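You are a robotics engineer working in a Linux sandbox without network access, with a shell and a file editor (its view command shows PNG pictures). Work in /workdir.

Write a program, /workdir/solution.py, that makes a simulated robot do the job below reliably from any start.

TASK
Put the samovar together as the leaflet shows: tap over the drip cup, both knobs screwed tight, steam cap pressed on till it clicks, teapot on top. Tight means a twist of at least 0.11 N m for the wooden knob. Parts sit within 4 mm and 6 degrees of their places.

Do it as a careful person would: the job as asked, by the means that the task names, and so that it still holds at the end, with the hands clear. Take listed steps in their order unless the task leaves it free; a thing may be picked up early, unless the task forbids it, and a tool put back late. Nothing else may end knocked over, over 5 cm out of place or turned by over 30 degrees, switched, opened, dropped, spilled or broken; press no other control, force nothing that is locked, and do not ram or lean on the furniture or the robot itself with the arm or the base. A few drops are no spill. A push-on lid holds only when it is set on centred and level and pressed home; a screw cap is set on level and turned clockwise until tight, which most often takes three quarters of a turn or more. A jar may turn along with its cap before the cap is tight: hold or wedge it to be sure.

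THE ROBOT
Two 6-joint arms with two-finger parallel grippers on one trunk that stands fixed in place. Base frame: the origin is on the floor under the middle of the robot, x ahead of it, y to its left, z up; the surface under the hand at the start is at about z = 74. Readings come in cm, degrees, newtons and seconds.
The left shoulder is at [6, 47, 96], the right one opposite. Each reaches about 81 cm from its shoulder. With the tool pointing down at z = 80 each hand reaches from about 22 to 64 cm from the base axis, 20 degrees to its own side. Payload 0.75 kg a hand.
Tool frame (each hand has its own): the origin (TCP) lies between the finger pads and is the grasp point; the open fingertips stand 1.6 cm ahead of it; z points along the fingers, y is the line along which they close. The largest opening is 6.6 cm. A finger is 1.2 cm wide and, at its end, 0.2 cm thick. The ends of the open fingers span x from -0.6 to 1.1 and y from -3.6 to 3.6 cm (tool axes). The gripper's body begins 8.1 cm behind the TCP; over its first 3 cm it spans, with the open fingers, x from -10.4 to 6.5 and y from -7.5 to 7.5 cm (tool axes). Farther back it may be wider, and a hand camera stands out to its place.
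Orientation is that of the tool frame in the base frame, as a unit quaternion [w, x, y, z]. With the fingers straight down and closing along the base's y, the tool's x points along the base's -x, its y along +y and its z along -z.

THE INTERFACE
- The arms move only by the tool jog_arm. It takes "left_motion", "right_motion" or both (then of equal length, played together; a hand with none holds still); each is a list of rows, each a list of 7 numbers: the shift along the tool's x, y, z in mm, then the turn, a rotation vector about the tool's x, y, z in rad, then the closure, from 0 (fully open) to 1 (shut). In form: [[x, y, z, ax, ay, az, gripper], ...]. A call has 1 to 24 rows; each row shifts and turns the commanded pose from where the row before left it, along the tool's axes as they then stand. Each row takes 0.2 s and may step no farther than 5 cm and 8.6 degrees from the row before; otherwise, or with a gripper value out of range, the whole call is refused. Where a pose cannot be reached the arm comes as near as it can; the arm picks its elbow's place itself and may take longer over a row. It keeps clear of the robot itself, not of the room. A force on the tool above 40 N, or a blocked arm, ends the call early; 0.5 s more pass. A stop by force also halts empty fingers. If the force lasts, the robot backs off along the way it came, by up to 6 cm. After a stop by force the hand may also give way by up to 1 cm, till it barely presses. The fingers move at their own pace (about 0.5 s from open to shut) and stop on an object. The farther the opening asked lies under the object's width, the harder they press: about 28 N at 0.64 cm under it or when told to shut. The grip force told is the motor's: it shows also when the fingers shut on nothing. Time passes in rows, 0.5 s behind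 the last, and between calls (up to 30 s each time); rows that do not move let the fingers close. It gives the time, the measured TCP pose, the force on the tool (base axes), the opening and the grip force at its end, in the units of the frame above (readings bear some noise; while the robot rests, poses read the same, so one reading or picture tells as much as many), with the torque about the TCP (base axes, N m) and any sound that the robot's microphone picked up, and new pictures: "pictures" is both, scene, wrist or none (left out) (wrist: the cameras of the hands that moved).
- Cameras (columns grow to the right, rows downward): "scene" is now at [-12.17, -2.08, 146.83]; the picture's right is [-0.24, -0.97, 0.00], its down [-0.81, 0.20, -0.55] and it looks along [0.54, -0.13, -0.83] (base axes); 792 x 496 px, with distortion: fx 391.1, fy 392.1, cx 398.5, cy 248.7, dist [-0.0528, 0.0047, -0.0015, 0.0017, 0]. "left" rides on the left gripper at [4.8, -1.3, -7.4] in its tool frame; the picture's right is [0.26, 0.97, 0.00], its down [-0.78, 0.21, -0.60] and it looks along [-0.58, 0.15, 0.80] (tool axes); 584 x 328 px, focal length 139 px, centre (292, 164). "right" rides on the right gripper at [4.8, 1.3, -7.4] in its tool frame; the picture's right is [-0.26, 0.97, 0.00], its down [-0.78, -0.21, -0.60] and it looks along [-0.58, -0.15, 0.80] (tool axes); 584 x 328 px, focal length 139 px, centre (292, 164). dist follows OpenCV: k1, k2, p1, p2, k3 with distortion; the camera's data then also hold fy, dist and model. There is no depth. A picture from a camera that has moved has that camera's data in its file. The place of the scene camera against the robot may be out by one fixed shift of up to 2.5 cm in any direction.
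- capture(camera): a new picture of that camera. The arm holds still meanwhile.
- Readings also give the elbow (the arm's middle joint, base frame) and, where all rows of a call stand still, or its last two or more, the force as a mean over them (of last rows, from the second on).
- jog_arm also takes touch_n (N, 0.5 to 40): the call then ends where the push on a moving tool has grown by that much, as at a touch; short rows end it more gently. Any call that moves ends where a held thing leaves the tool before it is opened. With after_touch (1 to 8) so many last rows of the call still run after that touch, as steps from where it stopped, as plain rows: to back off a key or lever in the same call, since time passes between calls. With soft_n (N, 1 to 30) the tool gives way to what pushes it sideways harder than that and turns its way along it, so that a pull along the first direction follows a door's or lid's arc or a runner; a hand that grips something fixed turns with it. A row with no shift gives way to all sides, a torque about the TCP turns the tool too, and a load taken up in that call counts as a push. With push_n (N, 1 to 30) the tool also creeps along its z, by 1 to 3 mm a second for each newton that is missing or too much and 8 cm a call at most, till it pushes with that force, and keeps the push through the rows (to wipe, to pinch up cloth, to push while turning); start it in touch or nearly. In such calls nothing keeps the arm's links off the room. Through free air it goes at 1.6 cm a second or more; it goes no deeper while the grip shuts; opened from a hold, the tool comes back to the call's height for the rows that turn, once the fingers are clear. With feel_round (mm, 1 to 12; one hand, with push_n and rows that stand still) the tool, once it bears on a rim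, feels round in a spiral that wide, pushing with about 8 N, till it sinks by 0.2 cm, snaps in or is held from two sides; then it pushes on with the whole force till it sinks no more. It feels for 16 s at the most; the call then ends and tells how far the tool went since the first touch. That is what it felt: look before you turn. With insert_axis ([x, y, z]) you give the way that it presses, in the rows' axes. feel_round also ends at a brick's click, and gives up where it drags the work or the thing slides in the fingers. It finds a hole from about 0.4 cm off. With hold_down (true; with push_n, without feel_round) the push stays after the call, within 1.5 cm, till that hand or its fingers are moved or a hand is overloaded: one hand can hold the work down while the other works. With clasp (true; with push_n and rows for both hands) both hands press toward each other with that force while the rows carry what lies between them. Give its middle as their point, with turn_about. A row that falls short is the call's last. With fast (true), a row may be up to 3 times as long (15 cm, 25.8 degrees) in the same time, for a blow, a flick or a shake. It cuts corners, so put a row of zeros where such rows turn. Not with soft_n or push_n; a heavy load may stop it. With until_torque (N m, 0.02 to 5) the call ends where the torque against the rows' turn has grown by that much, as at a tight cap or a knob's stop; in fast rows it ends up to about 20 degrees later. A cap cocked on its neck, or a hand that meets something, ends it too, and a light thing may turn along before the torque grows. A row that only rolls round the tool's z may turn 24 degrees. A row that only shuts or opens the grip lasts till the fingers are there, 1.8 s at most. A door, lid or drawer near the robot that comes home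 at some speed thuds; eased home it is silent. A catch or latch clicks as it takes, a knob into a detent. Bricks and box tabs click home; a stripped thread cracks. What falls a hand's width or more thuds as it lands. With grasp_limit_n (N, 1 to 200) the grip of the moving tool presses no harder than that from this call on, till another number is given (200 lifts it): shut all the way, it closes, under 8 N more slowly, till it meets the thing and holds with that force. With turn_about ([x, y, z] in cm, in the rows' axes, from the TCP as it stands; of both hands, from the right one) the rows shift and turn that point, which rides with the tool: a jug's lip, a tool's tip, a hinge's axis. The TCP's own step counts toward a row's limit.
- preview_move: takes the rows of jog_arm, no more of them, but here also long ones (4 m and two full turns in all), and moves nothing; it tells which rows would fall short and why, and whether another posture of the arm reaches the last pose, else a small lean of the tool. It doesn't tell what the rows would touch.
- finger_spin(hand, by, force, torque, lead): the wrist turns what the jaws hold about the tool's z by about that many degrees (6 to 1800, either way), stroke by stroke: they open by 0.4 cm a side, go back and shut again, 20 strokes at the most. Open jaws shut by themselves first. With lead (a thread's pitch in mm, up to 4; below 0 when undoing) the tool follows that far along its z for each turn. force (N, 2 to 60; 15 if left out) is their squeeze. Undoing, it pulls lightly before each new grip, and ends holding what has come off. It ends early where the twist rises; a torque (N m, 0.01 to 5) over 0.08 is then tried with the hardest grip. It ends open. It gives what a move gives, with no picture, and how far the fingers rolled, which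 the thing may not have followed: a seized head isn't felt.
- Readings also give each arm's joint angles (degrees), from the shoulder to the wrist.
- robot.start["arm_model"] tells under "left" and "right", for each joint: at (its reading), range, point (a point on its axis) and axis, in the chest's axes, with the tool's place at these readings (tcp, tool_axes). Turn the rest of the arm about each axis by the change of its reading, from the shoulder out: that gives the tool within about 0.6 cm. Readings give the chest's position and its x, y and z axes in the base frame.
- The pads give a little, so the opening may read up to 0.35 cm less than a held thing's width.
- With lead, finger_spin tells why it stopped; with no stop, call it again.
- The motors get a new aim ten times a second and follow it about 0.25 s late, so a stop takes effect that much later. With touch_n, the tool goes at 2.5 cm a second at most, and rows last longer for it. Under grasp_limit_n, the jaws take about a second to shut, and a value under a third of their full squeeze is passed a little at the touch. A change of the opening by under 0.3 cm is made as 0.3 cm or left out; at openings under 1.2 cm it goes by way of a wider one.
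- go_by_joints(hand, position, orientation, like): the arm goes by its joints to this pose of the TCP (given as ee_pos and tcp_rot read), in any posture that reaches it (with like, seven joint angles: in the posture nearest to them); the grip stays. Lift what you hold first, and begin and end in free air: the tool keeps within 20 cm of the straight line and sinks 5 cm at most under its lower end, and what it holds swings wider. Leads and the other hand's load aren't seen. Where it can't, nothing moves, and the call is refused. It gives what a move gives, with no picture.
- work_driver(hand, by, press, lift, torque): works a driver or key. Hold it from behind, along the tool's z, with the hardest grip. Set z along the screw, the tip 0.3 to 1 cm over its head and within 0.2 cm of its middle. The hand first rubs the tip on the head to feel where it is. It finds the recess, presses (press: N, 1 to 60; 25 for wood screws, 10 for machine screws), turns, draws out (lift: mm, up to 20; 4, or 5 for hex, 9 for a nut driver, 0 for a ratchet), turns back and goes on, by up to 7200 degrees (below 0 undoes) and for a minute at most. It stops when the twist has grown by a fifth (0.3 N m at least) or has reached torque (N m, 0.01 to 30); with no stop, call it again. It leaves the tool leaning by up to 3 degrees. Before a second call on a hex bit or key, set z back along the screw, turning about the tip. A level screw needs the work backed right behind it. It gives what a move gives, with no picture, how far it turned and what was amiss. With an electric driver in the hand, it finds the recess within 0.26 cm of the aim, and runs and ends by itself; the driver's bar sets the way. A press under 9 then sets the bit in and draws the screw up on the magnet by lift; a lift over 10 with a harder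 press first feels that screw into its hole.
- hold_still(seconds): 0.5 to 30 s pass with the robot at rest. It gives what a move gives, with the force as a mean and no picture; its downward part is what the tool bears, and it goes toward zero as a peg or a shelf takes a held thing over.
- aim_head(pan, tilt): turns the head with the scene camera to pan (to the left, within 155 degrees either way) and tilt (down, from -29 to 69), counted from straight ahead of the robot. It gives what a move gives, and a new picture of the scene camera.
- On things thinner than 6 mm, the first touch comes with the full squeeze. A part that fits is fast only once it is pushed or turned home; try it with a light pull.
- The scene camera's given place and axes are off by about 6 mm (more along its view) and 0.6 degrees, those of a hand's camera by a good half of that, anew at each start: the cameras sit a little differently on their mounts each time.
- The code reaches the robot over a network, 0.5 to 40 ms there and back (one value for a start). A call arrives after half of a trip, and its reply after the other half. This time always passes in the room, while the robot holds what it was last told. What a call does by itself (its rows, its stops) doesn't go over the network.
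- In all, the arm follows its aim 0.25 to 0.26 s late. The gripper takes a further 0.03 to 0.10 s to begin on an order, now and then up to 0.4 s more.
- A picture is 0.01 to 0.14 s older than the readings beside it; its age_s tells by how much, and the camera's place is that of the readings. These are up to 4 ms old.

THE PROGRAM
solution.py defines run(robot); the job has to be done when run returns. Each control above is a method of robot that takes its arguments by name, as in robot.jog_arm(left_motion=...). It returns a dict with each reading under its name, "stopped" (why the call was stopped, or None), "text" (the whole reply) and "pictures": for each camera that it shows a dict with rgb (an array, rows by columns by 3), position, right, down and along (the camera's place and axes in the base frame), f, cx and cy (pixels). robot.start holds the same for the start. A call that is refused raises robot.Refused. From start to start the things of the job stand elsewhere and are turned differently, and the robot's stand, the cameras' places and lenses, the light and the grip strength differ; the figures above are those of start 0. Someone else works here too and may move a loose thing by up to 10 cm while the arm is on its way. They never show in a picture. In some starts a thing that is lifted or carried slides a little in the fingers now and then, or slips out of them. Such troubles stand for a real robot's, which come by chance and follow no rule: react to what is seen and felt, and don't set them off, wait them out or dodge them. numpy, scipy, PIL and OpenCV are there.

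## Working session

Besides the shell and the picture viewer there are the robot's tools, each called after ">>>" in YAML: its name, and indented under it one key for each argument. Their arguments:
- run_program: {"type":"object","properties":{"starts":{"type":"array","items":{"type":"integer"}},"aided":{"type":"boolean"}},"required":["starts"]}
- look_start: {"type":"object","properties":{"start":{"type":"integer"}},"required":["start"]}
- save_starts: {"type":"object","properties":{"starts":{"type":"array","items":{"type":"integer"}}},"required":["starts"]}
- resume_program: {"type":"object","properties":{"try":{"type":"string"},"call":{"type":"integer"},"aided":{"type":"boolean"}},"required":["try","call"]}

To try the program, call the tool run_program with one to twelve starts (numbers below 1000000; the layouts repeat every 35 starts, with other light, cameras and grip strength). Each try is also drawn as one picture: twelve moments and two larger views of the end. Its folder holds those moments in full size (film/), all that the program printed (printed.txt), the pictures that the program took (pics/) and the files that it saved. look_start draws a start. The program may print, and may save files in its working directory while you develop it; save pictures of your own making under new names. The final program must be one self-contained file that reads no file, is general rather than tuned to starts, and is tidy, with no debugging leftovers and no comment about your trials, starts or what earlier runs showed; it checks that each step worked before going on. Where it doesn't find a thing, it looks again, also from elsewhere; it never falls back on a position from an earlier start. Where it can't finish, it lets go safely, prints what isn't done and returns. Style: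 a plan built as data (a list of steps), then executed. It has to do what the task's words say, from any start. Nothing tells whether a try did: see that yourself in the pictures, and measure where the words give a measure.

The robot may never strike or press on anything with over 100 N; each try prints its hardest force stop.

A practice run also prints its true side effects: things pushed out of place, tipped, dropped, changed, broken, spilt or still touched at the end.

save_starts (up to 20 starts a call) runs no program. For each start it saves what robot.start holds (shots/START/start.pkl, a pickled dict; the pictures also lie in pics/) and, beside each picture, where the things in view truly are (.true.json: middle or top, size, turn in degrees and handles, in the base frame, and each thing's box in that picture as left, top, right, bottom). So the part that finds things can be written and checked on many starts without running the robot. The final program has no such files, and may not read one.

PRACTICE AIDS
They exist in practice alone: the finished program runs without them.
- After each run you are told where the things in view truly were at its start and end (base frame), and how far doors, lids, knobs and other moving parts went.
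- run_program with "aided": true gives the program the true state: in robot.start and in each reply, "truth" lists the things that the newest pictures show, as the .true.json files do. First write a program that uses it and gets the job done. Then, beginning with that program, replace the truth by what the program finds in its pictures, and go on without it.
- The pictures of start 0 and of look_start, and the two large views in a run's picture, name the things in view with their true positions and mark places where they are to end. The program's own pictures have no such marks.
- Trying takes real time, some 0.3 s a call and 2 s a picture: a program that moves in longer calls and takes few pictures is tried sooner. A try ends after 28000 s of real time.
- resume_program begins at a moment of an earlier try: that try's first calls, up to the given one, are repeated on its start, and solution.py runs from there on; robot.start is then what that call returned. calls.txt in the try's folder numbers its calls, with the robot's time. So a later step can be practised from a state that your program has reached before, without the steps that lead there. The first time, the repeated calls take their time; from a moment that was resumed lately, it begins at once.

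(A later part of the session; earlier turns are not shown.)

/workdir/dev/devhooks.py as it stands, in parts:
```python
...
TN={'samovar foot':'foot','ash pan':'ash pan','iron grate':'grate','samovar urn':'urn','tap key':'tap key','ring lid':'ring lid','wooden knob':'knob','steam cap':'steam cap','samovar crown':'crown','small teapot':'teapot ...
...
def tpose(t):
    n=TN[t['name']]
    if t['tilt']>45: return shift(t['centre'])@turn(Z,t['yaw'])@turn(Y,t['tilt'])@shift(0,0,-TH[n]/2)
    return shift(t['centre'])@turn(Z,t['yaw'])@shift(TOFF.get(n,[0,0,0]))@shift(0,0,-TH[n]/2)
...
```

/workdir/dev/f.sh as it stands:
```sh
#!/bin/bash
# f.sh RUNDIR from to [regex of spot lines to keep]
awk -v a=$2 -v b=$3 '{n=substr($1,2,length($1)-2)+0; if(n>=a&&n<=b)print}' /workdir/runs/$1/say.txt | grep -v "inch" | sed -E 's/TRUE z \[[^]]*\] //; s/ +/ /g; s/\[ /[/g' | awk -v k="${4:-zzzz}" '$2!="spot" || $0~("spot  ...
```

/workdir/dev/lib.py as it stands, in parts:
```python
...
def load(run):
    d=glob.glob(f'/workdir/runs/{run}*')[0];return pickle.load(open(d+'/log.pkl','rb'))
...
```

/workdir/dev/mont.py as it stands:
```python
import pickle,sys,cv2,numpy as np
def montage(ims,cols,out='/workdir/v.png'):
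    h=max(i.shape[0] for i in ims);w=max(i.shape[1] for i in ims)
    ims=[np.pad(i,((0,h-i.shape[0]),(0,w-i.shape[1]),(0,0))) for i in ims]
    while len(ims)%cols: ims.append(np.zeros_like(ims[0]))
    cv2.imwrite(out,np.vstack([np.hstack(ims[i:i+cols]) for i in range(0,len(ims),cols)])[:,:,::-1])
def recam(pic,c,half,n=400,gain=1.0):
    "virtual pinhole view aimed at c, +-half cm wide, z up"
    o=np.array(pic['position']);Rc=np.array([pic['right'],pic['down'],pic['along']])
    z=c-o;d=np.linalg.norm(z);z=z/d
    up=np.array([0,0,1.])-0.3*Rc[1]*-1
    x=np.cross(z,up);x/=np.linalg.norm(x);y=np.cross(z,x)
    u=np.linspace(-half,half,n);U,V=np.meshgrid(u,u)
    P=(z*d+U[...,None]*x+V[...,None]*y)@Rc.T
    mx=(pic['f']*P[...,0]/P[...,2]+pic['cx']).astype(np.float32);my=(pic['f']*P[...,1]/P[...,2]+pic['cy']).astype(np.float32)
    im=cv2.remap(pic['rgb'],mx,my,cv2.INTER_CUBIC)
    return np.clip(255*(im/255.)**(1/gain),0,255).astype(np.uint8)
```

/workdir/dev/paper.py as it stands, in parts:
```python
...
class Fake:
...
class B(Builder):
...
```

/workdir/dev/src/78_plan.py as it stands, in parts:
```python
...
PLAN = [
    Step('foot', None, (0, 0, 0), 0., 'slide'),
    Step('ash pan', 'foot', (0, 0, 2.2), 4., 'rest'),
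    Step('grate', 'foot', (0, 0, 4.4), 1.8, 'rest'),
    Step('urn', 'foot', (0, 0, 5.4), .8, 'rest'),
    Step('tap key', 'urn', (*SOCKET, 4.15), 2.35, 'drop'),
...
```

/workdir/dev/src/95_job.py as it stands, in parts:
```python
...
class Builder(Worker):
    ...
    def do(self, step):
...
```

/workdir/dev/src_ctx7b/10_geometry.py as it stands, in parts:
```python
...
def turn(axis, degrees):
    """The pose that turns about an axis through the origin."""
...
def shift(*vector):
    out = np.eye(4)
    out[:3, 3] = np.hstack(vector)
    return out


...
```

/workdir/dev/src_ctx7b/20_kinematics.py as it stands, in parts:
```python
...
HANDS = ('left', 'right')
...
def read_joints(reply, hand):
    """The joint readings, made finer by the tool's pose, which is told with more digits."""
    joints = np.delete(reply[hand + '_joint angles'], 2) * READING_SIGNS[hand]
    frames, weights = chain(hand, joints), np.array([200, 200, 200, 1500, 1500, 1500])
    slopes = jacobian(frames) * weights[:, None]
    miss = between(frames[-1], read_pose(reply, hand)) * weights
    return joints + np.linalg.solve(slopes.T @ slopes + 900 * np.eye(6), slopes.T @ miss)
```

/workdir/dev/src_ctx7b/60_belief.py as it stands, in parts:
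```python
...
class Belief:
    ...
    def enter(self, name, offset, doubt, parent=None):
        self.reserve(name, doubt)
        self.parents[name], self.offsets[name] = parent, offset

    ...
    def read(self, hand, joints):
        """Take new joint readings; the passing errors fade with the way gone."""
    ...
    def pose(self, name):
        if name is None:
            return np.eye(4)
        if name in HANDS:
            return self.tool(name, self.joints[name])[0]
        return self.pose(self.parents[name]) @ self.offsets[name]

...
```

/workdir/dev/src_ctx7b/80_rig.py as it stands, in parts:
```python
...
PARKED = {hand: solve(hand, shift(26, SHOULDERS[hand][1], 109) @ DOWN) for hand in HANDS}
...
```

```bash
cd /workdir/dev; export OMP_NUM_THREADS=1 OPENBLAS_NUM_THREADS=1; cat > mem.py <<'E'
src=open('paper.py').read().split('import json')[0]
exec(src)
import json,resource,tracemalloc
for n in map(int,sys.argv[1:]):
    w=B(Fake(n));w.log=[];k=0;T={}
    for f in sorted(glob.glob(f'/workdir/shots/{n}/pics/*.true.json')):
        d=json.load(open(f));d=d if isinstance(d,list) else next(v for v in d.values() if isinstance(v,list))
        for t in d: T[t['name']+str(t['centre'])]=t
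    for t in T.values():
        m=TN.get(t['name'])
        if m=='knob': m=('first knob','second knob')[k];k+=1
        if m: w.belief.enter(m,tpose(t),np.eye(6)*1e-6);w.known.append(m)
        elif t['name']=='leaflet': w.belief.enter('leaflet',shift(t['centre'][:2],74)@turn(Z,t['yaw']),np.eye(6)*1e-6);w.known.append('leaflet')
    x=w.belief.pose('key block')[0,3]-11;w.table=np.array([[x,-62],[90,-62],[90,62],[x,62]],float)
    tracemalloc.start()
    for st in PLAN[:int(__import__('os').environ.get('N',1))]:
        t0=time.time();tracemalloc.reset_peak();w.do(st);print(n,st.part,tracemalloc.get_traced_memory()[1]>>20,'MB',round(time.time()-t0,1),'s',w.log,flush=True)
    print(resource.getrusage(0).ru_maxrss>>10)
E
python3 mem.py 33 1; cat /workdir/runs/027_start103/calls.txt | head -14; grep -c . /workdir/runs/027_start103/say.txt; ls -la --time-style=full-iso /workdir/runs/027_start10{3,6,9}/say.txt /workdir/runs/027_start10{3,6,9}/ck3.pkl
```

```text
33 foot 252 MB 18.9 s ['knobL~', 'knobR~', 'knobL~', 'knobR~', 'slide-foot']
360
1 foot 256 MB 17.6 s ['knobL~', 'knobR~', 'knobL~', 'knobL~', 'slide-foot']
387
1 1.5 s go_by_joints
2 3.4 s go_by_joints
3 4.4 s aim_head
4 4.5 s capture
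5 14.4 s jog_arm
6 14.4 s capture
7 20.0 s jog_arm
8 20.1 s capture
9 23.6 s jog_arm
10 28.7 s jog_arm
11 28.7 s capture
12 34.4 s jog_arm
13 34.4 s capture
74
-rw-r--r-- 1 agent agent  37008 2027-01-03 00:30:50.299283942 +0000 /workdir/runs/027_start103/ck3.pkl
-rw-r--r-- 1 agent agent   5797 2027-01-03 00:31:30.225933430 +0000 /workdir/runs/027_start103/say.txt
-rw-r--r-- 1 agent agent  37008 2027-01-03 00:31:31.168563154 +0000 /workdir/runs/027_start106/ck3.pkl
-rw-r--r-- 1 agent agent   5654 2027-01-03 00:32:37.789936279 +0000 /workdir/runs/027_start106/say.txt
-rw-r--r-- 1 agent agent  37008 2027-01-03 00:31:26.836309036 +0000 /workdir/runs/027_start109/ck3.pkl
-rw-r--r-- 1 agent agent 105683 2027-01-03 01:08:17.215772771 +0000 /workdir/runs/027_start109/say.txt
```

```bash
cd /workdir/dev; for s in 105 108; do echo == $s; n=$(grep -m1 -n "STOPPED" ../runs/027_start$s/say.txt | cut -d'[' -f2 | cut -d']' -f1); ./f.sh 027_start$s $((n-25)) $((n+8)) zzz 220 | head -24; done; cat h3.py
```

```text
== 105
[3] STEP foot t 4.5
[4] find urn
[4] locate 0.80 0.67 [59.74 23.5 74. ]
[4] twin urn 39.081900217036974
[4] find foot
[4] locate 0.90 0.78 [47.76 -3.24 74. ]
[4] twin foot 52.02777075199239
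[4] find ring lid
[4] locate 0.92 0.65 [47.71 -21.62 74.01]
[4] twin ring lid 16.749615519495848
[4] find teapot
[4] locate 0.75 0.75 [34.36 -51.75 74.01]
[4] twin teapot 21.81202369088154
[4] find crown
[4] locate 0.93 0.80 [52.38 -44.71 73.98]
[4] find key block
[4] locate 0.77 0.99 [28.63 31.64 74. ]
[4] find grate
[4] locate 0.65 0.93 [32.49 -25.75 73.99]
[4] find teapot lid
[4] locate 0.96 0.72 [23.32 -33.86 74. ]
[4] find ash pan
[4] locate 0.81 0.54 [31.73 -16.21 74. ]
[4] find tap key
== 108
[299] TROUBLE the urn has moved
[299] STEP urn t 506.5
[299] LEG urn left cost 8.1 True [66. 29. 74.] -> [37. 1. 79.] yaw -113 lean 0 tilt 54
[311] pick urn left miss [0.1 0.07 -0.04 -0. 0. 0. ] [-10.91 32.17 90.18 -74.51 15.39 85.2 ] c [64.3, 32.6, 82.9] tilt 0 yaw -149.0 belief-err [-0.09 -0.23 0.04]
[313] width 4.98
[317] STOPPED jog_arm stopped in row 5 (left hand): the arm was blocked; the commanded pose is now the measured one
[317] TROUBLE the left arm was stopped: stopped in row 5 (left hand): the arm was blocked; the commanded pose is now the measured one
[317] TROUBLE a move was refused: row 1 steps farther than a row can; nothing moved
[317] TROUBLE a move was refused: row 1 steps farther than a row can; nothing moved
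[317] TROUBLE a move was refused: row 1 steps farther than a row can; nothing moved
[317] TROUBLE a move was refused: row 1 steps farther than a row can; nothing moved
# urn lifts: model torque at j2 and outcome
exec(open('lib.py').read())
import re
for d in sorted(glob.glob('/workdir/runs/02[347]_*')):
    txt=open(d+'/say.txt').read().split('\n');mode=None
    for i,l in enumerate(txt):
        if re.search(r'LEG urn',l): mode='lift'
        if re.search(r'SLIDE urn',l): mode='slide'
        m=re.match(r'\[(\d+)\]\s+pick urn (left|right) miss \[[^]]*\] \[([^]]*)\]',l)
        if m and mode=='lift':
            j=np.array(m[3].split(),float);nxt=' '.join(txt[i+1:i+4])
            print(d[-12:],m[1],j.round(),torques(m[2],j,6.8)[1:3].round(2),'BLOCKED' if 'blocked' in nxt else 'slip' if 'left the tool' in nxt else '')
```

```bash
cd /workdir/dev; python3 h3.py; grep -n -B8 -A3 -m1 "STOPPED" ../runs/027_start105/say.txt | grep -v spot | cut -c1-230; python3 - <<'E'
exec(open('lib.py').read())
for run,n in (('027_start108',317),('027_start105',None)):
    L,V=load(run)
    n=n or next(i+1 for i,l in enumerate(L) if l[2]['stopped'])
    for i in range(n-7,n):
        c,a,r=L[i]
        for h in HANDS:
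            j=read_joints(r,h)
            if abs(j-PARKED[h]).max()>6: print(i+1,c,h,j.round(1),r['aims'][h].round(1),r[h+'_ee_pos'],r[h+'_contact_force'],r['stopped'])
E
```

```text
/023_start70 21 [-30.  32.  83.  35.  33. 131.] [11.03  5.61] 
/024_start70 23 [-25.  31.  86.   7.  25.  -7.] [10.95  5.7 ] 
/024_start70 271 [-16.  24.  92.  36.  57. -82.] [9.43 4.91] slip
/024_start70 290 [-16.  24.  91.  36.  58. -84.] [9.48 4.9 ] 
/024_start72 264 [-38.  23.  94.  34.  49. -72.] [9.51 5.08] 
/024_start74 328 [ -14.   31.   75.   -1.   74. -125.] [10.16  4.87] 
/024_start75 354 [-17.  27.  85. -12.  53.  36.] [10.08  5.25] 
/024_start75 387 [ 13.  28.  89. -44.  67. 104.] [9.56 4.58] 
027_start101 334 [-13.  25.  85.   4.  73.  59.] [9.29 4.68] 
027_start102 302 [-30.  35.  69.  19.  68. -64.] [10.89  5.17] 
027_start104 253 [ -2.  29.  87. -27.  27.  38.] [10.78  5.67] 
027_start104 734 [60. 23. 87. -9. 31.  9.] [10.38  5.98] 
027_start105 21 [-27.  31.  85.  15.  27. -17.] [10.97  5.7 ] BLOCKED
027_start108 311 [-11.  32.  90. -75.  15.  85.] [11.13  5.72] BLOCKED
027_start109 305 [ -13.   31.   75.   -1.   74. -125.] [10.16  4.88] 
027_start110 303 [-20.  27.  83.  -5.  51.  15.] [10.23  5.32] 
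027_start110 333 [  9.  26.  88. -32.  65.  94.] [9.53 4.73] 
027_start111 287 [-14.  38.  63. -10.  81. -75.] [10.92  4.92] slip
027_start111 310 [-14.  38.  62.  -9.  81. -76.] [10.92  4.92] 
027_start113 339 [-12.  28.  89.  22.  23. -29.] [10.67  5.69] 
027_start117 23 [-21.  31.  80.  -3.  39.   3.] [10.95  5.67] 
027_start117 304 [  4.  27.  84. -23.  67.  90.] [9.73 4.86] 
73-[13]     twin teapot 47.559028661699884
74-[13] LEG urn left cost 9.0 False [61. 23. 74.] -> [56. 43. 74.] yaw 18 lean 0 tilt 40
77-[21]       inch [-0.05  0.08 -0.19  0.08 -0.03  0.22] want [ 0.    0.    0.32  0.31 -0.21 -0.37] got [-0.02  0.01  0.34  0.57 -0.35 -0.51]
78-[21]   pick urn left miss [-0.01  0.02 -0.04 -0.    0.    0.  ] [-26.58  30.81  84.99  15.49  26.78 -17.41] TRUE z [74.0, 91.8] c [64.2, 21.4, 82.9] tilt 0 yaw 72.0 belief-err [ 0.78 -0.12 -0.  ]
79-[23]   width 4.97
80:[27] STOPPED jog_arm stopped in row 4 (left hand): the arm was blocked; the commanded pose is now the measured one
81-[27] TROUBLE the left arm was stopped: stopped in row 4 (left hand): the arm was blocked; the commanded pose is now the measured one
82-[27] TROUBLE a move was refused: row 1 steps farther than a row can; nothing moved
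83-[27] TROUBLE a move was refused: row 1 steps farther than a row can; nothing moved
311 jog_arm left [-10.9  32.2  90.2 -74.5  15.4  85.2] [-10.7  27.   88.1 -58.4  17.7  68.3] [65.78, 30.27, 90.67] [-0.5, 0.1, 0.6] None
312 jog_arm left [-10.9  32.2  90.2 -73.9  15.5  84.4] [-10.8  31.9  90.  -74.6  15.3  85.3] [65.74, 30.26, 90.63] [0.2, -0.2, 0.1] None
313 jog_arm left [-10.8  32.2  90.2 -74.7  15.5  85.1] [-10.8  31.   89.7 -74.6  15.5  85.1] [65.77, 30.36, 90.66] [0.6, -0.3, -0.4] None
314 jog_arm left [-10.8  32.1  90.2 -74.6  15.6  85. ] [-10.8  31.   89.7 -74.6  15.5  85.1] [65.76, 30.34, 90.67] [0.1, 0.0, -4.3] None
315 jog_arm left [-10.8  31.9  88.9 -62.   17.1  71.7] [-10.7  30.2  89.  -74.9  15.5  85. ] [65.62, 30.39, 90.82] [5.8, -0.8, -10.4] None
316 jog_arm left [-10.8  31.9  88.7 -60.6  17.5  70.2] [-10.7  26.   87.1 -61.   17.3  70.4] [65.52, 30.29, 90.8] [10.6, -2.2, -11.8] None
317 jog_arm left [-10.8  31.9  88.8 -61.3  17.4  71.4] [-10.7  24.7  87.5 -60.4  17.4  69.9] [65.53, 30.29, 90.76] [0.4, -0.8, 0.7] stopped in row 5 (left hand): the arm was blocked; the commanded pose is now the measured one
21 jog_arm left [-26.6  30.8  85.   15.5  26.8 -17.4] [-26.5  30.3  84.9  15.5  26.6 -17.5] [60.53, 22.41, 90.1] [2.4, -1.4, -0.1] None
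22 jog_arm left [-26.6  30.8  85.   15.2  26.9 -17.3] [-26.5  29.5  85.2  15.6  26.4 -17.7] [60.5, 22.38, 90.08] [-0.9, 0.9, -0.2] None
23 jog_arm left [-26.6  30.8  84.9  15.3  27.1 -17.5] [-26.5  29.5  84.7  15.4  26.5 -17.5] [60.49, 22.4, 90.09] [-0.2, 0.9, -0.8] None
24 jog_arm left [-26.7  30.8  84.8  15.3  27.3 -17.6] [-26.5  29.5  84.7  15.4  26.5 -17.5] [60.45, 22.37, 90.1] [-1.1, 0.8, -5.2] None
25 jog_arm left [-26.6  30.5  82.6  13.1  31.2 -15. ] [-26.5  28.7  83.8  15.3  26.5 -17.6] [60.42, 22.32, 91.13] [5.5, -3.1, -11.7] None
26 jog_arm left [-26.6  30.5  82.6  13.6  31.9 -15.8] [-26.5  25.2  81.   13.4  31.1 -15.3] [60.31, 22.52, 91.0] [8.6, -4.6, -12.2] None
27 jog_arm left [-26.6  30.4  82.8  13.7  31.5 -15.7] [-26.5  23.9  81.5  13.8  31.3 -15.8] [60.36, 22.52, 90.99] [0.1, -0.1, -5.8] stopped in row 4 (left hand): the arm was blocked; the commanded pose is now the measured one
```

```bash
cd /workdir/dev; for s in 113; do grep -n "STEP steam\|TROUBLE" ../runs/027_start$s/say.txt | cut -c1-100|head -20; a=$(grep -m1 "STEP steam" ../runs/027_start$s/say.txt | cut -d'[' -f2 | cut -d']' -f1); ./f.sh 027_start$s $a $((a+75)) "steam|ring" 200; done
```

```text
795:[730] STEP steam cap t 1093.9
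860:[787] TROUBLE the steam cap does not click
878:[805] STEP steam cap t 1199.5
937:[860] TROUBLE the steam cap does not click
952:[876] STEP steam cap t 1303.2
1028:[946] TROUBLE the steam cap does not click
1042:[963] STEP steam cap t 1426.7
1116:[1030] TROUBLE the steam cap does not click
1130:[1047] STEP steam cap t 1546.2
1197:[1107] TROUBLE the steam cap does not click
1211:[1124] STEP steam cap t 1656.0
1284:[1191] TROUBLE the steam cap does not click
[730] spot ring lid ok d16 sh0.90 n192/194 sur0.0 [-0. -0.03 -0.01] [0.6 0.2 0.2] true-fit [0.41 -0.15 0.06] yaw -1 tilt 0
[730] dragged [0.06 0.01 -0.19 0.89 0.07 0.42] c [38.5, 9.8, 93.5] tilt 0 yaw 93.0 belief-err [-0.44 0.22 -0.23]
[730] misfit ring lid [-0.02 -0.05 -0.19 -0.1 -0.88 0.41] c [38.5, 9.8, 93.5] tilt 0 yaw 93.0 belief-err [-0.44 0.22 -0.23]
[730] STEP steam cap t 1093.9
[730] LEG steam cap left cost 1.7 True [49. 40. 74.] -> [44. 10. 93.] yaw -101 lean 1 tilt 1
[734] spot steam cap ok d16 sh0.77 n50/50 sur0.1 [0.06 0.03 0.02] [0. -0.1 -0.1] true-fit [0.38 -0.35 -0.04] yaw 55 tilt 0
[736] spot steam cap ok d13 sh0.79 n50/50 sur0.3 [0.07 0. 0.01] [-0.1 -0.3 -0. ] true-fit [0.37 -0.33 -0.04] yaw 55 tilt 0
[737] pick steam cap left miss [-0.01 -0.07 -0.09 -0. 0. -0. ] [-10.06 35.4 98.88 -0.52 43.76 10.16] c [49.5, 39.2, 75.0] tilt 0 yaw 113.0 belief-err [-0.44 0.32 0.02]
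[739] width 1.78
[742] spot steam cap ok d11 sh0.80 n20/20 sur0.1 [-0.01 0.01 -0.06] [-0.1 -0.1 0. ] true-fit [0.46 -0.28 0.16] yaw 55 tilt 1
[742] in hand [0.03 -0.01 0.1 0.44 -0.05 -0.31] c [49.7, 39.3, 77.9] tilt 1 yaw 113.0 belief-err [-0.48 0.28 -0.12]
[746] spot ring lid ok d18 sh0.73 n89/87 sur0.5 [0.1 0.03 0.13] [-0.3 -0.3 -0.1] true-fit [0.35 -0.21 -0.02] yaw -1 tilt 0
[746] spot steam cap BAD d11 sh0.45 n20/20 sur0.2 [0.03 0.03 0.02] [0.3 -1. -0. ] true-fit [0.31 -0.24 0.02] yaw 55 tilt 1
[746] spot steam cap BAD d11 sh0.50 n20/20 sur0.4 [0.17 0.04 0.34] [0.1 -0.9 -0. ] true-fit [0.18 -0.24 -0.29] yaw 55 tilt 1
[746] spot steam cap ok d11 sh0.62 n22/20 sur1.1 [-0.79 -0.06 0.21] [-1.3 25.9 -0.1] true-fit [1.14 -0.14 -0.16] yaw 54 tilt 1
[748] spot ring lid ok d16 sh0.79 n74/74 sur0.4 [-0.02 -0.02 0.11] [-0.3 0.3 0. ] true-fit [0.38 -0.15 -0.03] yaw -1 tilt 0
[748] spot steam cap ok d11 sh0.66 n22/21 sur0.1 [-0.01 -0.01 0.07] [-0.2 0.9 -0. ] true-fit [0.67 -0.16 0.12] yaw 52 tilt 27
[750] dip 0.2 0.17 F -0.77
[751] dip 0.4 0.17 F -0.23
[752] dip 0.6 0.24 F 0.62
[753] dip 0.8 0.33 F 3.29
[754] dip 1.0 0.33 F 4.73
[755] dip 1.2 0.34 F 6.22
[755] poke [0. 0.] True [0.17 -0.15 0.99 0.16 -0.19 -0.19] c [44.8, 10.0, 95.0] tilt 27 yaw -50.0 belief-err [-0.71 0.17 -0.2 ]
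[755] sunk -0.14
[758] dip 0.2 0.23 F 0.16
[759] dip 0.4 0.23 F 1.36
[760] dip 0.6 0.24 F 3.41
[761] dip 0.8 0.25 F 5.56
[762] dip 1.0 0.25 F 5.78
[763] dip 1.2 0.27 F 8.06
[764] dip 1.4 0.30 F 8.24
[765] dip 1.6 0.30 F 9.11
[766] dip 1.8 0.32 F 10.58
[767] dip 2.0 0.67 F 10.06
[768] dip 2.2 0.71 F 9.23
[769] dip 2.4 0.75 F 11.8
[769] poke [0. 0.] True [0.69 -0.18 0.51 0.46 -0.83 -0.24] c [45.4, 10.0, 94.6] tilt 1 yaw -52.0 belief-err [-0.79 0.14 -0.28]
[769] sunk 0.34
[770] press 11.55 94.98957821033207
[771] press 11.27 94.7614924687234
[772] press 9.79 94.53272522947722
[773] press 11.77 94.52265723973225
[774] press 13.95 94.49608944549824
[775] press 15.47 94.4971692980713
[776] press 15.74 94.48639004012914
[777] press 17.28 94.47672403954087
[778] press 17.48 94.40787182120845
[779] press 18.44 94.38703260251324
[780] press 19.05 94.37744440233695
[781] press 19.29 94.34653047850968
[782] press 20.26 94.30668722483188
[783] press 21.71 94.22882341487734
[784] press 21.65 94.19818088424242
[785] press 22.87 94.18809476785384
[786] press 23.82 94.14704516115998
[787] TROUBLE the steam cap does not click
[793] spot steam cap BAD d12 sh0.31 n20/21 sur0.3 [-0.04 -0.06 -0.15] [0.3 -0. 0.3] true-fit [0.14 -0.44 0.69] yaw 32 tilt 37
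[793] spot steam cap BAD d11 sh0.33 n21/21 sur0.2 [-0.07 -0.09 0.04] [0.3 0.3 0.6] true-fit [0.17 -0.41 0.5 ] yaw 32 tilt 37
[793] spot steam cap ok d11 sh0.60 n23/21 sur0.6 [0.06 0.06 0.57] [6.7 -9.5 0.4] true-fit [0.04 -0.56 -0.03] yaw 32 tilt 37
[795] spot steam cap ok d11 sh0.58 n24/24 sur0.2 [0.01 0.01 0.26] [0.6 -0.5 0.1] true-fit [0.13 -0.49 -0.02] yaw 33 tilt 26
[797] poke (0, 0) True [0.48 -0.07 0.67 -0.16 -0.99 -0.04] c [49.6, 31.8, 75.8] tilt 25 yaw 141.0 belief-err [-0.2 0.52 -0.08]
[798] dip 0.2 0.19 F 0.27
[799] dip 0.4 0.51 F 0.71
[800] dip 0.6 0.52 F 2.29
[801] dip 0.8 0.52 F 5.64
[801] down [0.25 -0.01 0.16 0.02 -0.44 0.11]
[803] opened [0.27 0.17 -0.57 -20.42 31.57 -0.44]
[805] spot steam cap ok d15 sh0.98 n45/47 sur1.0 [0.31 0.17 -0.02] [0. 0.1 0. ] true-fit [0.43 -0.25 -0.04] yaw 35 tilt 0
[805] placed steam cap True [0.53 0.15 0. -0. 0.01 0.22] c [49.9, 32.3, 75.0] tilt 0 yaw 143.0 belief-err [-0.45 0.23 0.05]
[805] STEP steam cap t 1199.5
[805] LEG steam cap left cost 1.7 True [49. 33. 74.] -> [44. 10. 93.] yaw -176 lean 0 tilt 0
```

```bash
cd /workdir/dev; for s in 113 101 110; do echo == $s; a=$(grep -m1 "STEP steam" ../runs/027_start$s/say.txt | cut -d'[' -f2 | cut -d']' -f1); b=$(grep -m1 "STEP crown" ../runs/027_start$s/say.txt | cut -d'[' -f2 | cut -d']' -f1); [ $s = 113 ] && a=806;  ./f.sh 027_start$s $a ${b:-9999} "steam" 170 | grep -v " dip \| press \|opened\|down\| pick\|width\|STEP\|LEG\|sunk" | awk '/in hand/{p=1} /TROUBLE|placed/{if(p)print; p=0} p' | sed 's/steam cap//; s/true-fit/tf/' | head -46; done
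```

```text
== 113
[820] in hand [-0. -0.01 0.07 0.26 -0.08 0.02] c [49.8, 32.2, 78.1] tilt 0 yaw 143.0 belief-err [-0.44 0.34 -0.05]
[825] spot  BAD d11 sh0.28 n21/21 sur0.0 [-0. 0.01 0.01] [0.1 -0.1 -0. ] tf [0.29 -0.26 0.19] yaw 35 tilt 1
[825] spot  BAD d11 sh0.28 n21/21 sur0.0 [0.02 0.01 0.02] [0.2 -0.5 -0. ] tf [0.29 -0.25 0.2 ] yaw 35 tilt 1
[825] spot  ok d11 sh0.71 n22/21 sur1.4 [-0.59 -0.03 0.55] [-1.7 24.7 0.5] tf [0.9 -0.21 -0.33] yaw 35 tilt 1
[827] spot  ok d11 sh0.68 n23/23 sur0.1 [-0.02 -0. 0.02] [-0.4 1. 0.2] tf [0.62 -0.23 -0.18] yaw 38 tilt 25
[842] poke [0. 0.] True [0.74 -0.15 0.44 0.83 -0.97 -0.11] c [45.3, 10.0, 94.4] tilt 17 yaw -155.0 belief-err [-0.7 0.18 -0.17]
[860] TROUBLE the  does not click
[888] in hand [-0.01 -0. 0.01 0.29 0.05 -0.43] c [48.9, 29.9, 77.9] tilt 0 yaw -16.0 belief-err [-0.37 0.32 -0.04]
[893] spot  BAD d11 sh0.29 n19/20 sur0.0 [0. 0.01 0.02] [0.1 0. -0. ] tf [0.25 -0.23 0.12] yaw 21 tilt 0
[893] spot  BAD d11 sh0.28 n19/20 sur0.0 [0.02 0. 0.06] [0.1 0.1 0. ] tf [0.25 -0.21 0.1 ] yaw 21 tilt 0
[893] spot  ok d11 sh0.66 n24/20 sur1.1 [-0.84 -0.06 0.12] [-1.4 26.4 -0.2] tf [1.11 -0.15 0.04] yaw 20 tilt 0
[895] spot  ok d11 sh0.63 n23/24 sur0.2 [-0.02 -0.02 0.05] [-0.1 1. -0.1] tf [0.63 -0.2 0.26] yaw 20 tilt 26
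[904] poke [0. 0.] True [0.33 -0.07 0.88 -0.01 -0.65 -0.16] c [44.8, 10.1, 94.9] tilt 27 yaw 99.0 belief-err [-0.66 0.16 -0.22]
[913] poke [0. 0.] True [0.07 -0.02 0.91 0.18 -0.44 0. ] c [44.5, 10.1, 95.0] tilt 27 yaw 99.0 belief-err [-0.62 0.21 -0.29]
[928] poke [0.27 0. ] True [0.72 0.11 0.13 0.64 0.06 0.2 ] c [45.2, 10.2, 94.2] tilt 27 yaw 99.0 belief-err [-0.68 0.24 -0.27]
[946] TROUBLE the  does not click
[976] in hand [0. 0.01 0.01 -0.22 -0.06 0.09] c [48.5, 29.8, 77.7] tilt 0 yaw -5.0 belief-err [-0.46 0.35 -0.02]
[981] spot  BAD d11 sh0.24 n19/19 sur0.0 [-0.01 0.01 0.01] [-0. 0.1 -0. ] tf [0.28 -0.26 0.15] yaw 32 tilt 0
[981] spot  BAD d11 sh0.39 n21/19 sur1.7 [-0.39 -0.08 0.71] [0.1 -1.5 0.1] tf [0.69 -0.16 -0.53] yaw 32 tilt 0
[981] spot  ok d11 sh0.68 n24/19 sur1.1 [-0.77 -0.06 0.26] [-1.8 26. 0.4] tf [1.06 -0.17 -0.08] yaw 31 tilt 0
[983] spot  ok d11 sh0.62 n22/23 sur0.1 [-0.01 -0.01 0.03] [-0.2 0.6 0. ] tf [0.61 -0.16 0.04] yaw 30 tilt 25
[992] poke [0. 0.] True [0.45 -0.04 0.94 -0.05 -0.81 0.01] c [44.8, 10.1, 94.9] tilt 27 yaw 109.0 belief-err [-0.59 0.18 -0.16]
[1000] poke [0. 0.] True [0.27 -0.05 0.96 0.15 -0.85 -0.35] c [44.6, 10.1, 94.9] tilt 27 yaw 109.0 belief-err [-0.57 0.18 -0.14]
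[1012] poke [0.27 0. ] True [0.66 0.14 0.34 0.28 -0.11 -0.07] c [45.1, 10.3, 94.3] tilt 26 yaw 109.0 belief-err [-0.67 0.16 -0.16]
[1030] TROUBLE the  does not click
[1059] in hand [-0.04 0.02 0.03 -0.59 0.13 0.11] c [48.7, 30.2, 77.9] tilt 1 yaw -3.0 belief-err [-0.5 0.34 -0.05]
[1064] spot  BAD d11 sh0.23 n19/19 sur0.0 [0. -0. 0.01] [0.2 0. 0. ] tf [0.28 -0.24 0.14] yaw 34 tilt 1
[1064] spot  BAD d11 sh0.34 n22/19 sur1.7 [-0.37 -0.08 0.72] [0.2 -1.5 0.1] tf [0.68 -0.14 -0.54] yaw 34 tilt 1
[1064] spot  ok d11 sh0.67 n24/19 sur1.1 [-0.67 -0.06 0.38] [-1.7 25.1 0.3] tf [0.98 -0.16 -0.2 ] yaw 33 tilt 1
[1066] spot  ok d11 sh0.64 n23/24 sur0.2 [-0.03 -0.02 0.03] [-0.6 1.2 0.3] tf [0.54 -0.13 0.06] yaw 32 tilt 25
[1072] poke [0. 0.] True [0.15 -0.02 1.07 -0. -0.25 0.14] c [44.5, 10.1, 94.9] tilt 26 yaw 111.0 belief-err [-0.63 0.21 -0.02]
[1078] poke [0. 0.] True [0.09 -0.12 1.07 -0.05 -0.15 0.08] c [44.4, 10.0, 94.9] tilt 25 yaw 111.0 belief-err [-0.58 0.21 -0.02]
[1089] poke [0.27 0. ] True [0.73 0.22 0.31 0.47 0.43 0.4 ] c [45.1, 10.4, 94.1] tilt 25 yaw 111.0 belief-err [-0.64 0.15 0.02]
[1107] TROUBLE the  does not click
[1137] in hand [-0.04 0. 0.14 -0. 0.04 0.44] c [48.8, 29.8, 78.1] tilt 0 yaw -4.0 belief-err [-0.42 0.38 0. ]
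[1142] spot  BAD d11 sh0.35 n20/20 sur0.0 [-0.01 0.01 0. ] [-0.1 0. -0. ] tf [0.27 -0.25 0.12] yaw 32 tilt 0
[1142] spot  BAD d11 sh0.35 n20/20 sur0.0 [-0.02 0.01 0.01] [-0.1 0.3 -0. ] tf [0.3 -0.23 0.14] yaw 33 tilt 0
[1142] spot  ok d11 sh0.67 n25/20 sur1.1 [-0.73 -0.05 0.32] [-1.7 25.7 0.5] tf [1.01 -0.17 -0.18] yaw 31 tilt 0
[1144] spot  ok d11 sh0.66 n24/24 sur0.1 [-0.02 -0.02 0.04] [-0.3 0.7 0.1] tf [0.55 -0.19 0.06] yaw 31 tilt 25
[1152] poke [0. 0.] True [0.16 -0.12 1.03 -0.57 -0.71 0.06] c [44.5, 10.0, 94.9] tilt 26 yaw 109.0 belief-err [-0.64 0.2 -0.06]
[1160] poke [0. 0.] True [0.13 -0.04 1.06 -0.01 -0.4 0.01] c [44.4, 10.1, 94.9] tilt 26 yaw 109.0 belief-err [-0.57 0.19 -0.03]
[1173] poke [0.27 0. ] True [0.74 0.25 0.27 0.82 -0.15 0.49] c [45.1, 10.4, 94.1] tilt 26 yaw 110.0 belief-err [-0.66 0.17 -0.02]
[1191] TROUBLE the  does not click
== 101
[743] in hand [0.04 0.03 0.25 -0.49 -0.42 0.11] c [45.4, 22.7, 78.1] tilt 0 yaw 94.0 belief-err [0.99 -0.45 -0.01]
[749] spot  BAD d11 sh0.30 n21/21 sur0.0 [0. 0.01 -0. ] [-0. -0.3 0. ] tf [-0.96 0.46 0.1 ] yaw 93 tilt 1
[749] spot  BAD d10 sh0.39 n19/21 sur1.6 [-0.39 -0.02 0.7 ] [-0.2 -1.7 0. ] tf [-0.55 0.5 -0.62] yaw 93 tilt 1
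[749] spot  ok d10 sh0.87 n23/21 sur1.5 [-0.57 0.05 0.57] [1.5 24.4 0.4] tf [-0.37 0.43 -0.49] yaw 95 tilt 1
[751] spot  ok d10 sh0.66 n23/23 sur0.0 [0. -0.01 0.03] [-0. 0.2 -0. ] tf [-0.68 0.44 -0.28] yaw 96 tilt 25
[766] poke [0. 0.] True [0.93 0.01 0.41 0.59 -0.9 0.49] c [35.9, 5.5, 94.2] tilt 33 yaw -122.0 belief-err [0.46 -0.36 0. ]
[779] TROUBLE the  does not click
[807] UNSEEN in hand 
[807] in hand [-0.04 -0.02 -0.07 0.54 -0.15 -0.2 ] c [43.5, 23.0, 78.2] tilt 132 yaw 91.0 belief-err [1.37 0.41 -1.83]
[812] spot  BAD d10 sh0.17 n37/40 sur1.4 [0.36 -0. -0.13] [-0.1 0.7 -0. ] tf [-0.62 0.81 1.93] yaw 93 tilt 131
[812] spot  BAD d10 sh0.19 n35/40 sur0.7 [0.47 -0.01 -0.14] [-0.1 -2.4 -0. ] tf [-0.72 0.82 1.93] yaw 94 tilt 131
[812] spot  BAD d11 sh0.28 n40/40 sur1.0 [-0.71 0.06 0.11] [2. 26.6 0.2] tf [0.46 0.76 1.69] yaw 97 tilt 131
[812] UNSEEN in hand 
[814] spot  BAD d10 sh0.14 n39/40 sur0.1 [0.08 0.01 -0.04] [-0. 0.3 -0. ] tf [-0.35 0.85 1.82] yaw 94 tilt 131
[814] spot  BAD d10 sh0.14 n40/40 sur0.0 [0.06 0.01 -0.09] [0. 0.2 0. ] tf [-0.32 0.86 1.87] yaw 94 tilt 131
[814] spot  BAD d10 sh0.33 n40/40 sur1.4 [-0.73 0.11 0.19] [2. 27.2 0.4] tf [0.47 0.76 1.59] yaw 97 tilt 131
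[814] UNSEEN in hand 
[822] poke [0. 0.] True [-0.09 0.03 0.83 0.19 0.2 -0.21] c [34.5, 5.4, 94.7] tilt 131 yaw -136.0 belief-err [0.25 -0.79 -1.8 ]
[833] poke [0. 0.] True [0.2 -0.12 0.79 0.02 -0.15 0.08] c [34.8, 5.3, 94.6] tilt 131 yaw -136.0 belief-err [0.24 -0.84 -1.75]
[841] poke [0.27 0. ] True [0.33 -0.09 0.81 0.13 0.1 0.09] c [35.0, 5.3, 94.6] tilt 131 yaw -136.0 belief-err [0.18 -0.81 -1.72]
[843] spot  BAD d10 sh0.13 n39/40 sur0.3 [0.03 0.01 -0.05] [-0.4 1.3 0. ] tf [-0.3 0.85 1.85] yaw 93 tilt 131
[843] spot  BAD d10 sh0.14 n38/40 sur0.2 [-0.02 0.02 -0.15] [-0.2 1.6 0. ] tf [-0.24 0.85 1.96] yaw 93 tilt 131
[843] spot  BAD d10 sh0.13 n39/40 sur0.0 [0.01 0. -0.05] [0.1 2.6 0. ] tf [-0.27 0.86 1.85] yaw 93 tilt 131
[843] UNSEEN in hand 
[862] poke [-0.27 0. ] False [-0.17 -0.13 0.84 -0.21 -0.1 -0.05] c [34.4, 5.3, 94.7] tilt 130 yaw -136.0 belief-err [0.26 -0.85 -1.79]
[875] poke [0.14 0.23] True [0.22 0.22 0.82 -0.11 -0.12 0.02] c [34.8, 5.6, 94.7] tilt 131 yaw -136.0 belief-err [0.25 -0.8 -1.82]
[882] poke [-0.14 -0.23] True [-0.16 -0.17 0.81 0.24 0.18 -0.13] c [34.5, 5.2, 94.7] tilt 131 yaw -136.0 belief-err [0.18 -0.79 -1.83]
[884] spot  BAD d10 sh0.13 n38/40 sur0.1 [0.08 0. -0.03] [0.1 0.1 -0. ] tf [-0.32 0.79 1.8 ] yaw 94 tilt 131
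[884] spot  BAD d10 sh0.13 n39/40 sur0.0 [0.1 -0.01 -0.02] [0.1 -0. 0. ] tf [-0.33 0.81 1.8 ] yaw 94 tilt 131
[884] spot  BAD d11 sh0.15 n42/40 sur0.8 [-0.62 0.09 -0. ] [1.5 20.1 0.3] tf [0.39 0.71 1.78] yaw 95 tilt 131
[884] UNSEEN in hand 
[892] poke [-0.13 0.23] True [-0.04 0.16 0.81 -0.26 -0.22 0.33] c [34.6, 5.6, 94.7] tilt 130 yaw -136.0 belief-err [0.19 -0.86 -1.81]
[902] poke [0.14 -0.23] True [0.11 -0.23 0.83 0.19 0.09 0.04] c [34.7, 5.1, 94.7] tilt 131 yaw -135.0 belief-err [0.26 -0.76 -1.81]
[910] poke [0.42 0.24] True [0.4 0.28 0.79 0.01 -0.09 -0.11] c [35.0, 5.6, 94.6] tilt 131 yaw -136.0 belief-err [0.24 -0.74 -1.74]
[912] spot  BAD d10 sh0.13 n39/40 sur0.1 [0.1 -0.01 -0.02] [-0. -0.2 -0. ] tf [-0.36 0.86 1.86] yaw 94 tilt 131
[912] spot  BAD d10 sh0.13 n38/40 sur0.0 [0.12 -0.01 0.01] [-0. -0.4 -0. ] tf [-0.37 0.87 1.84] yaw 94 tilt 131
[912] spot  BAD d10 sh0.13 n39/40 sur0.0 [0.11 -0.01 -0.03] [-0.1 -0.5 -0. ] tf [-0.36 0.86 1.87] yaw 94 tilt 131
[912] UNSEEN in hand 
[923] poke [0. 0.48] True [0.03 0.49 0.83 0.08 0.21 0.12] c [34.6, 5.9, 94.6] tilt 131 yaw -135.0 belief-err [0.28 -0.84 -1.71]
[931] poke [-0.42 0.24] True [-0.45 0.26 0.81 -0. 0.12 0.12] c [34.2, 5.7, 94.7] tilt 131 yaw -135.0 belief-err [0.2 -0.86 -1.83]
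[940] poke [-0.42 -0.24] True [-0.4 -0.27 0.8 -0.02 0.04 -0.12] c [34.2, 5.1, 94.7] tilt 131 yaw -135.0 belief-err [0.24 -0.8 -1.83]
[942] spot  BAD d10 sh0.15 n34/40 sur0.1 [0.1 -0.01 -0.02] [-0. -0.1 -0. ] tf [-0.3 0.8 1.81] yaw 94 tilt 131
[942] spot  BAD d10 sh0.14 n38/40 sur0.0 [0.11 -0.01 -0.01] [0.1 -0.3 0. ] tf [-0.31 0.8 1.81] yaw 94 tilt 131
[942] spot  BAD d11 sh0.17 n43/40 sur1.1 [-0.6 0.11 0.07] [1.6 20.7 0.4] tf [0.39 0.68 1.73] yaw 95 tilt 131
[942] UNSEEN in hand 
[959] poke [-0. -0.48] True [0.06 -0.78 0.41 0.51 0.37 -0.3 ] c [34.7, 4.6, 94.3] tilt 132 yaw -135.0 belief-err [0.21 -0.79 -1.84]
== 110
[736] in hand [-0.03 -0. 0.07 -0.55 -0.59 -0.33] c [25.7, 23.7, 78.3] tilt 1 yaw 178.0 belief-err [0.44 -0.37 -0.12]
[741] spot  BAD d11 sh0.45 n20/21 sur0.3 [-0. 0.03 0.09] [-0.2 0.4 0. ] tf [-0.2 0.35 0.02] yaw 178 tilt 1
[741] spot  BAD d11 sh0.50 n21/21 sur0.4 [0.07 0.01 0.23] [-0.5 0.1 0. ] tf [-0.26 0.38 -0.12] yaw 178 tilt 1
[741] spot  ok d11 sh0.75 n23/21 sur1.2 [-0.82 0.25 -0.18] [7.8 26.3 0. ] tf [0.63 0.15 0.28] yaw 178 tilt 1
[743] spot  BAD d11 sh0.02 n23/23 sur0.0 [-0. 0. -0.02] [-0. -0. 0.] tf [-0.05 0.32 0.46] yaw 177 tilt 28
[743] spot  BAD d11 sh0.49 n29/23 sur3.0 [1.08 -0.31 0.23] [-0.9 -4.2 -0. ] tf [-1.15 0.64 0.19] yaw 177 tilt 28
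[743] spot  BAD d11 sh0.31 n21/23 sur0.9 [0.63 -0.19 0.15] [-6.6 -24.4 -0. ] tf [-0.7 0.52 0.27] yaw 177 tilt 28
[743] UNSEEN in hand 
[751] poke [0. 0.] True [0.04 -0.13 0.7 -0.29 -0.48 -0.03] c [32.0, -1.4, 95.0] tilt 26 yaw -20.0 belief-err [0.13 -0.3 -0.5 ]
[763] poke [0. 0.] True [0.12 -0.08 0.61 0.3 -0.7 -0.09] c [32.2, -1.4, 94.9] tilt 22 yaw -21.0 belief-err [0.02 -0.26 -0.5 ]
[776] poke [0.27 0. ] True [0.44 -0.2 0.33 0.31 -0.47 -0.41] c [32.6, -1.5, 94.7] tilt 6 yaw -30.0 belief-err [-0.07 -0.28 -0.57]
[794] TROUBLE the  does not click
[823] in hand [-0.09 -0. 0.1 -0.18 -0.52 0.11] c [32.5, 23.6, 77.8] tilt 1 yaw 175.0 belief-err [0.34 -0.32 -0.01]
[828] spot  ok d11 sh0.54 n20/22 sur0.2 [0. 0.01 0.09] [-0.3 -0.1 0. ] tf [-0.25 0.28 -0.02] yaw 159 tilt 0
[830] spot  BAD d11 sh0.40 n22/21 sur0.1 [0.04 -0.01 0.03] [-0.2 -0.5 0. ] tf [-0.3 0.39 -0.07] yaw 160 tilt 1
[830] spot  BAD d11 sh0.48 n21/21 sur0.2 [0.09 0.01 0.15] [-0.2 -1. -0. ] tf [-0.36 0.38 -0.19] yaw 160 tilt 1
[830] spot  BAD d11 sh0.51 n24/21 sur1.2 [-0.8 0.21 -0.18] [7.4 26.3 -0.5] tf [0.54 0.17 0.13] yaw 158 tilt 1
[830] UNSEEN in hand 
[839] poke [0. 0.] True [0.02 0.03 0.19 0.48 0.07 0.12] c [31.8, -1.2, 94.0] tilt 1 yaw -21.0 belief-err [0.3 -0.36 -0.01]
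[847] SOUND heard: snap
[851] spot  BAD d15 sh0.27 n39/39 sur0.0 [0.02 -0.06 -0. ] [-0.1 0. 0.6] tf [-0.26 0.38 0.07] yaw 44 tilt 0
[851] placed  True [0. 0. -0. 0.18 -0.24 104.46] c [31.9, -1.4, 93.9] tilt 0 yaw -31.0 belief-err [0.24 -0.32 -0.07]
```

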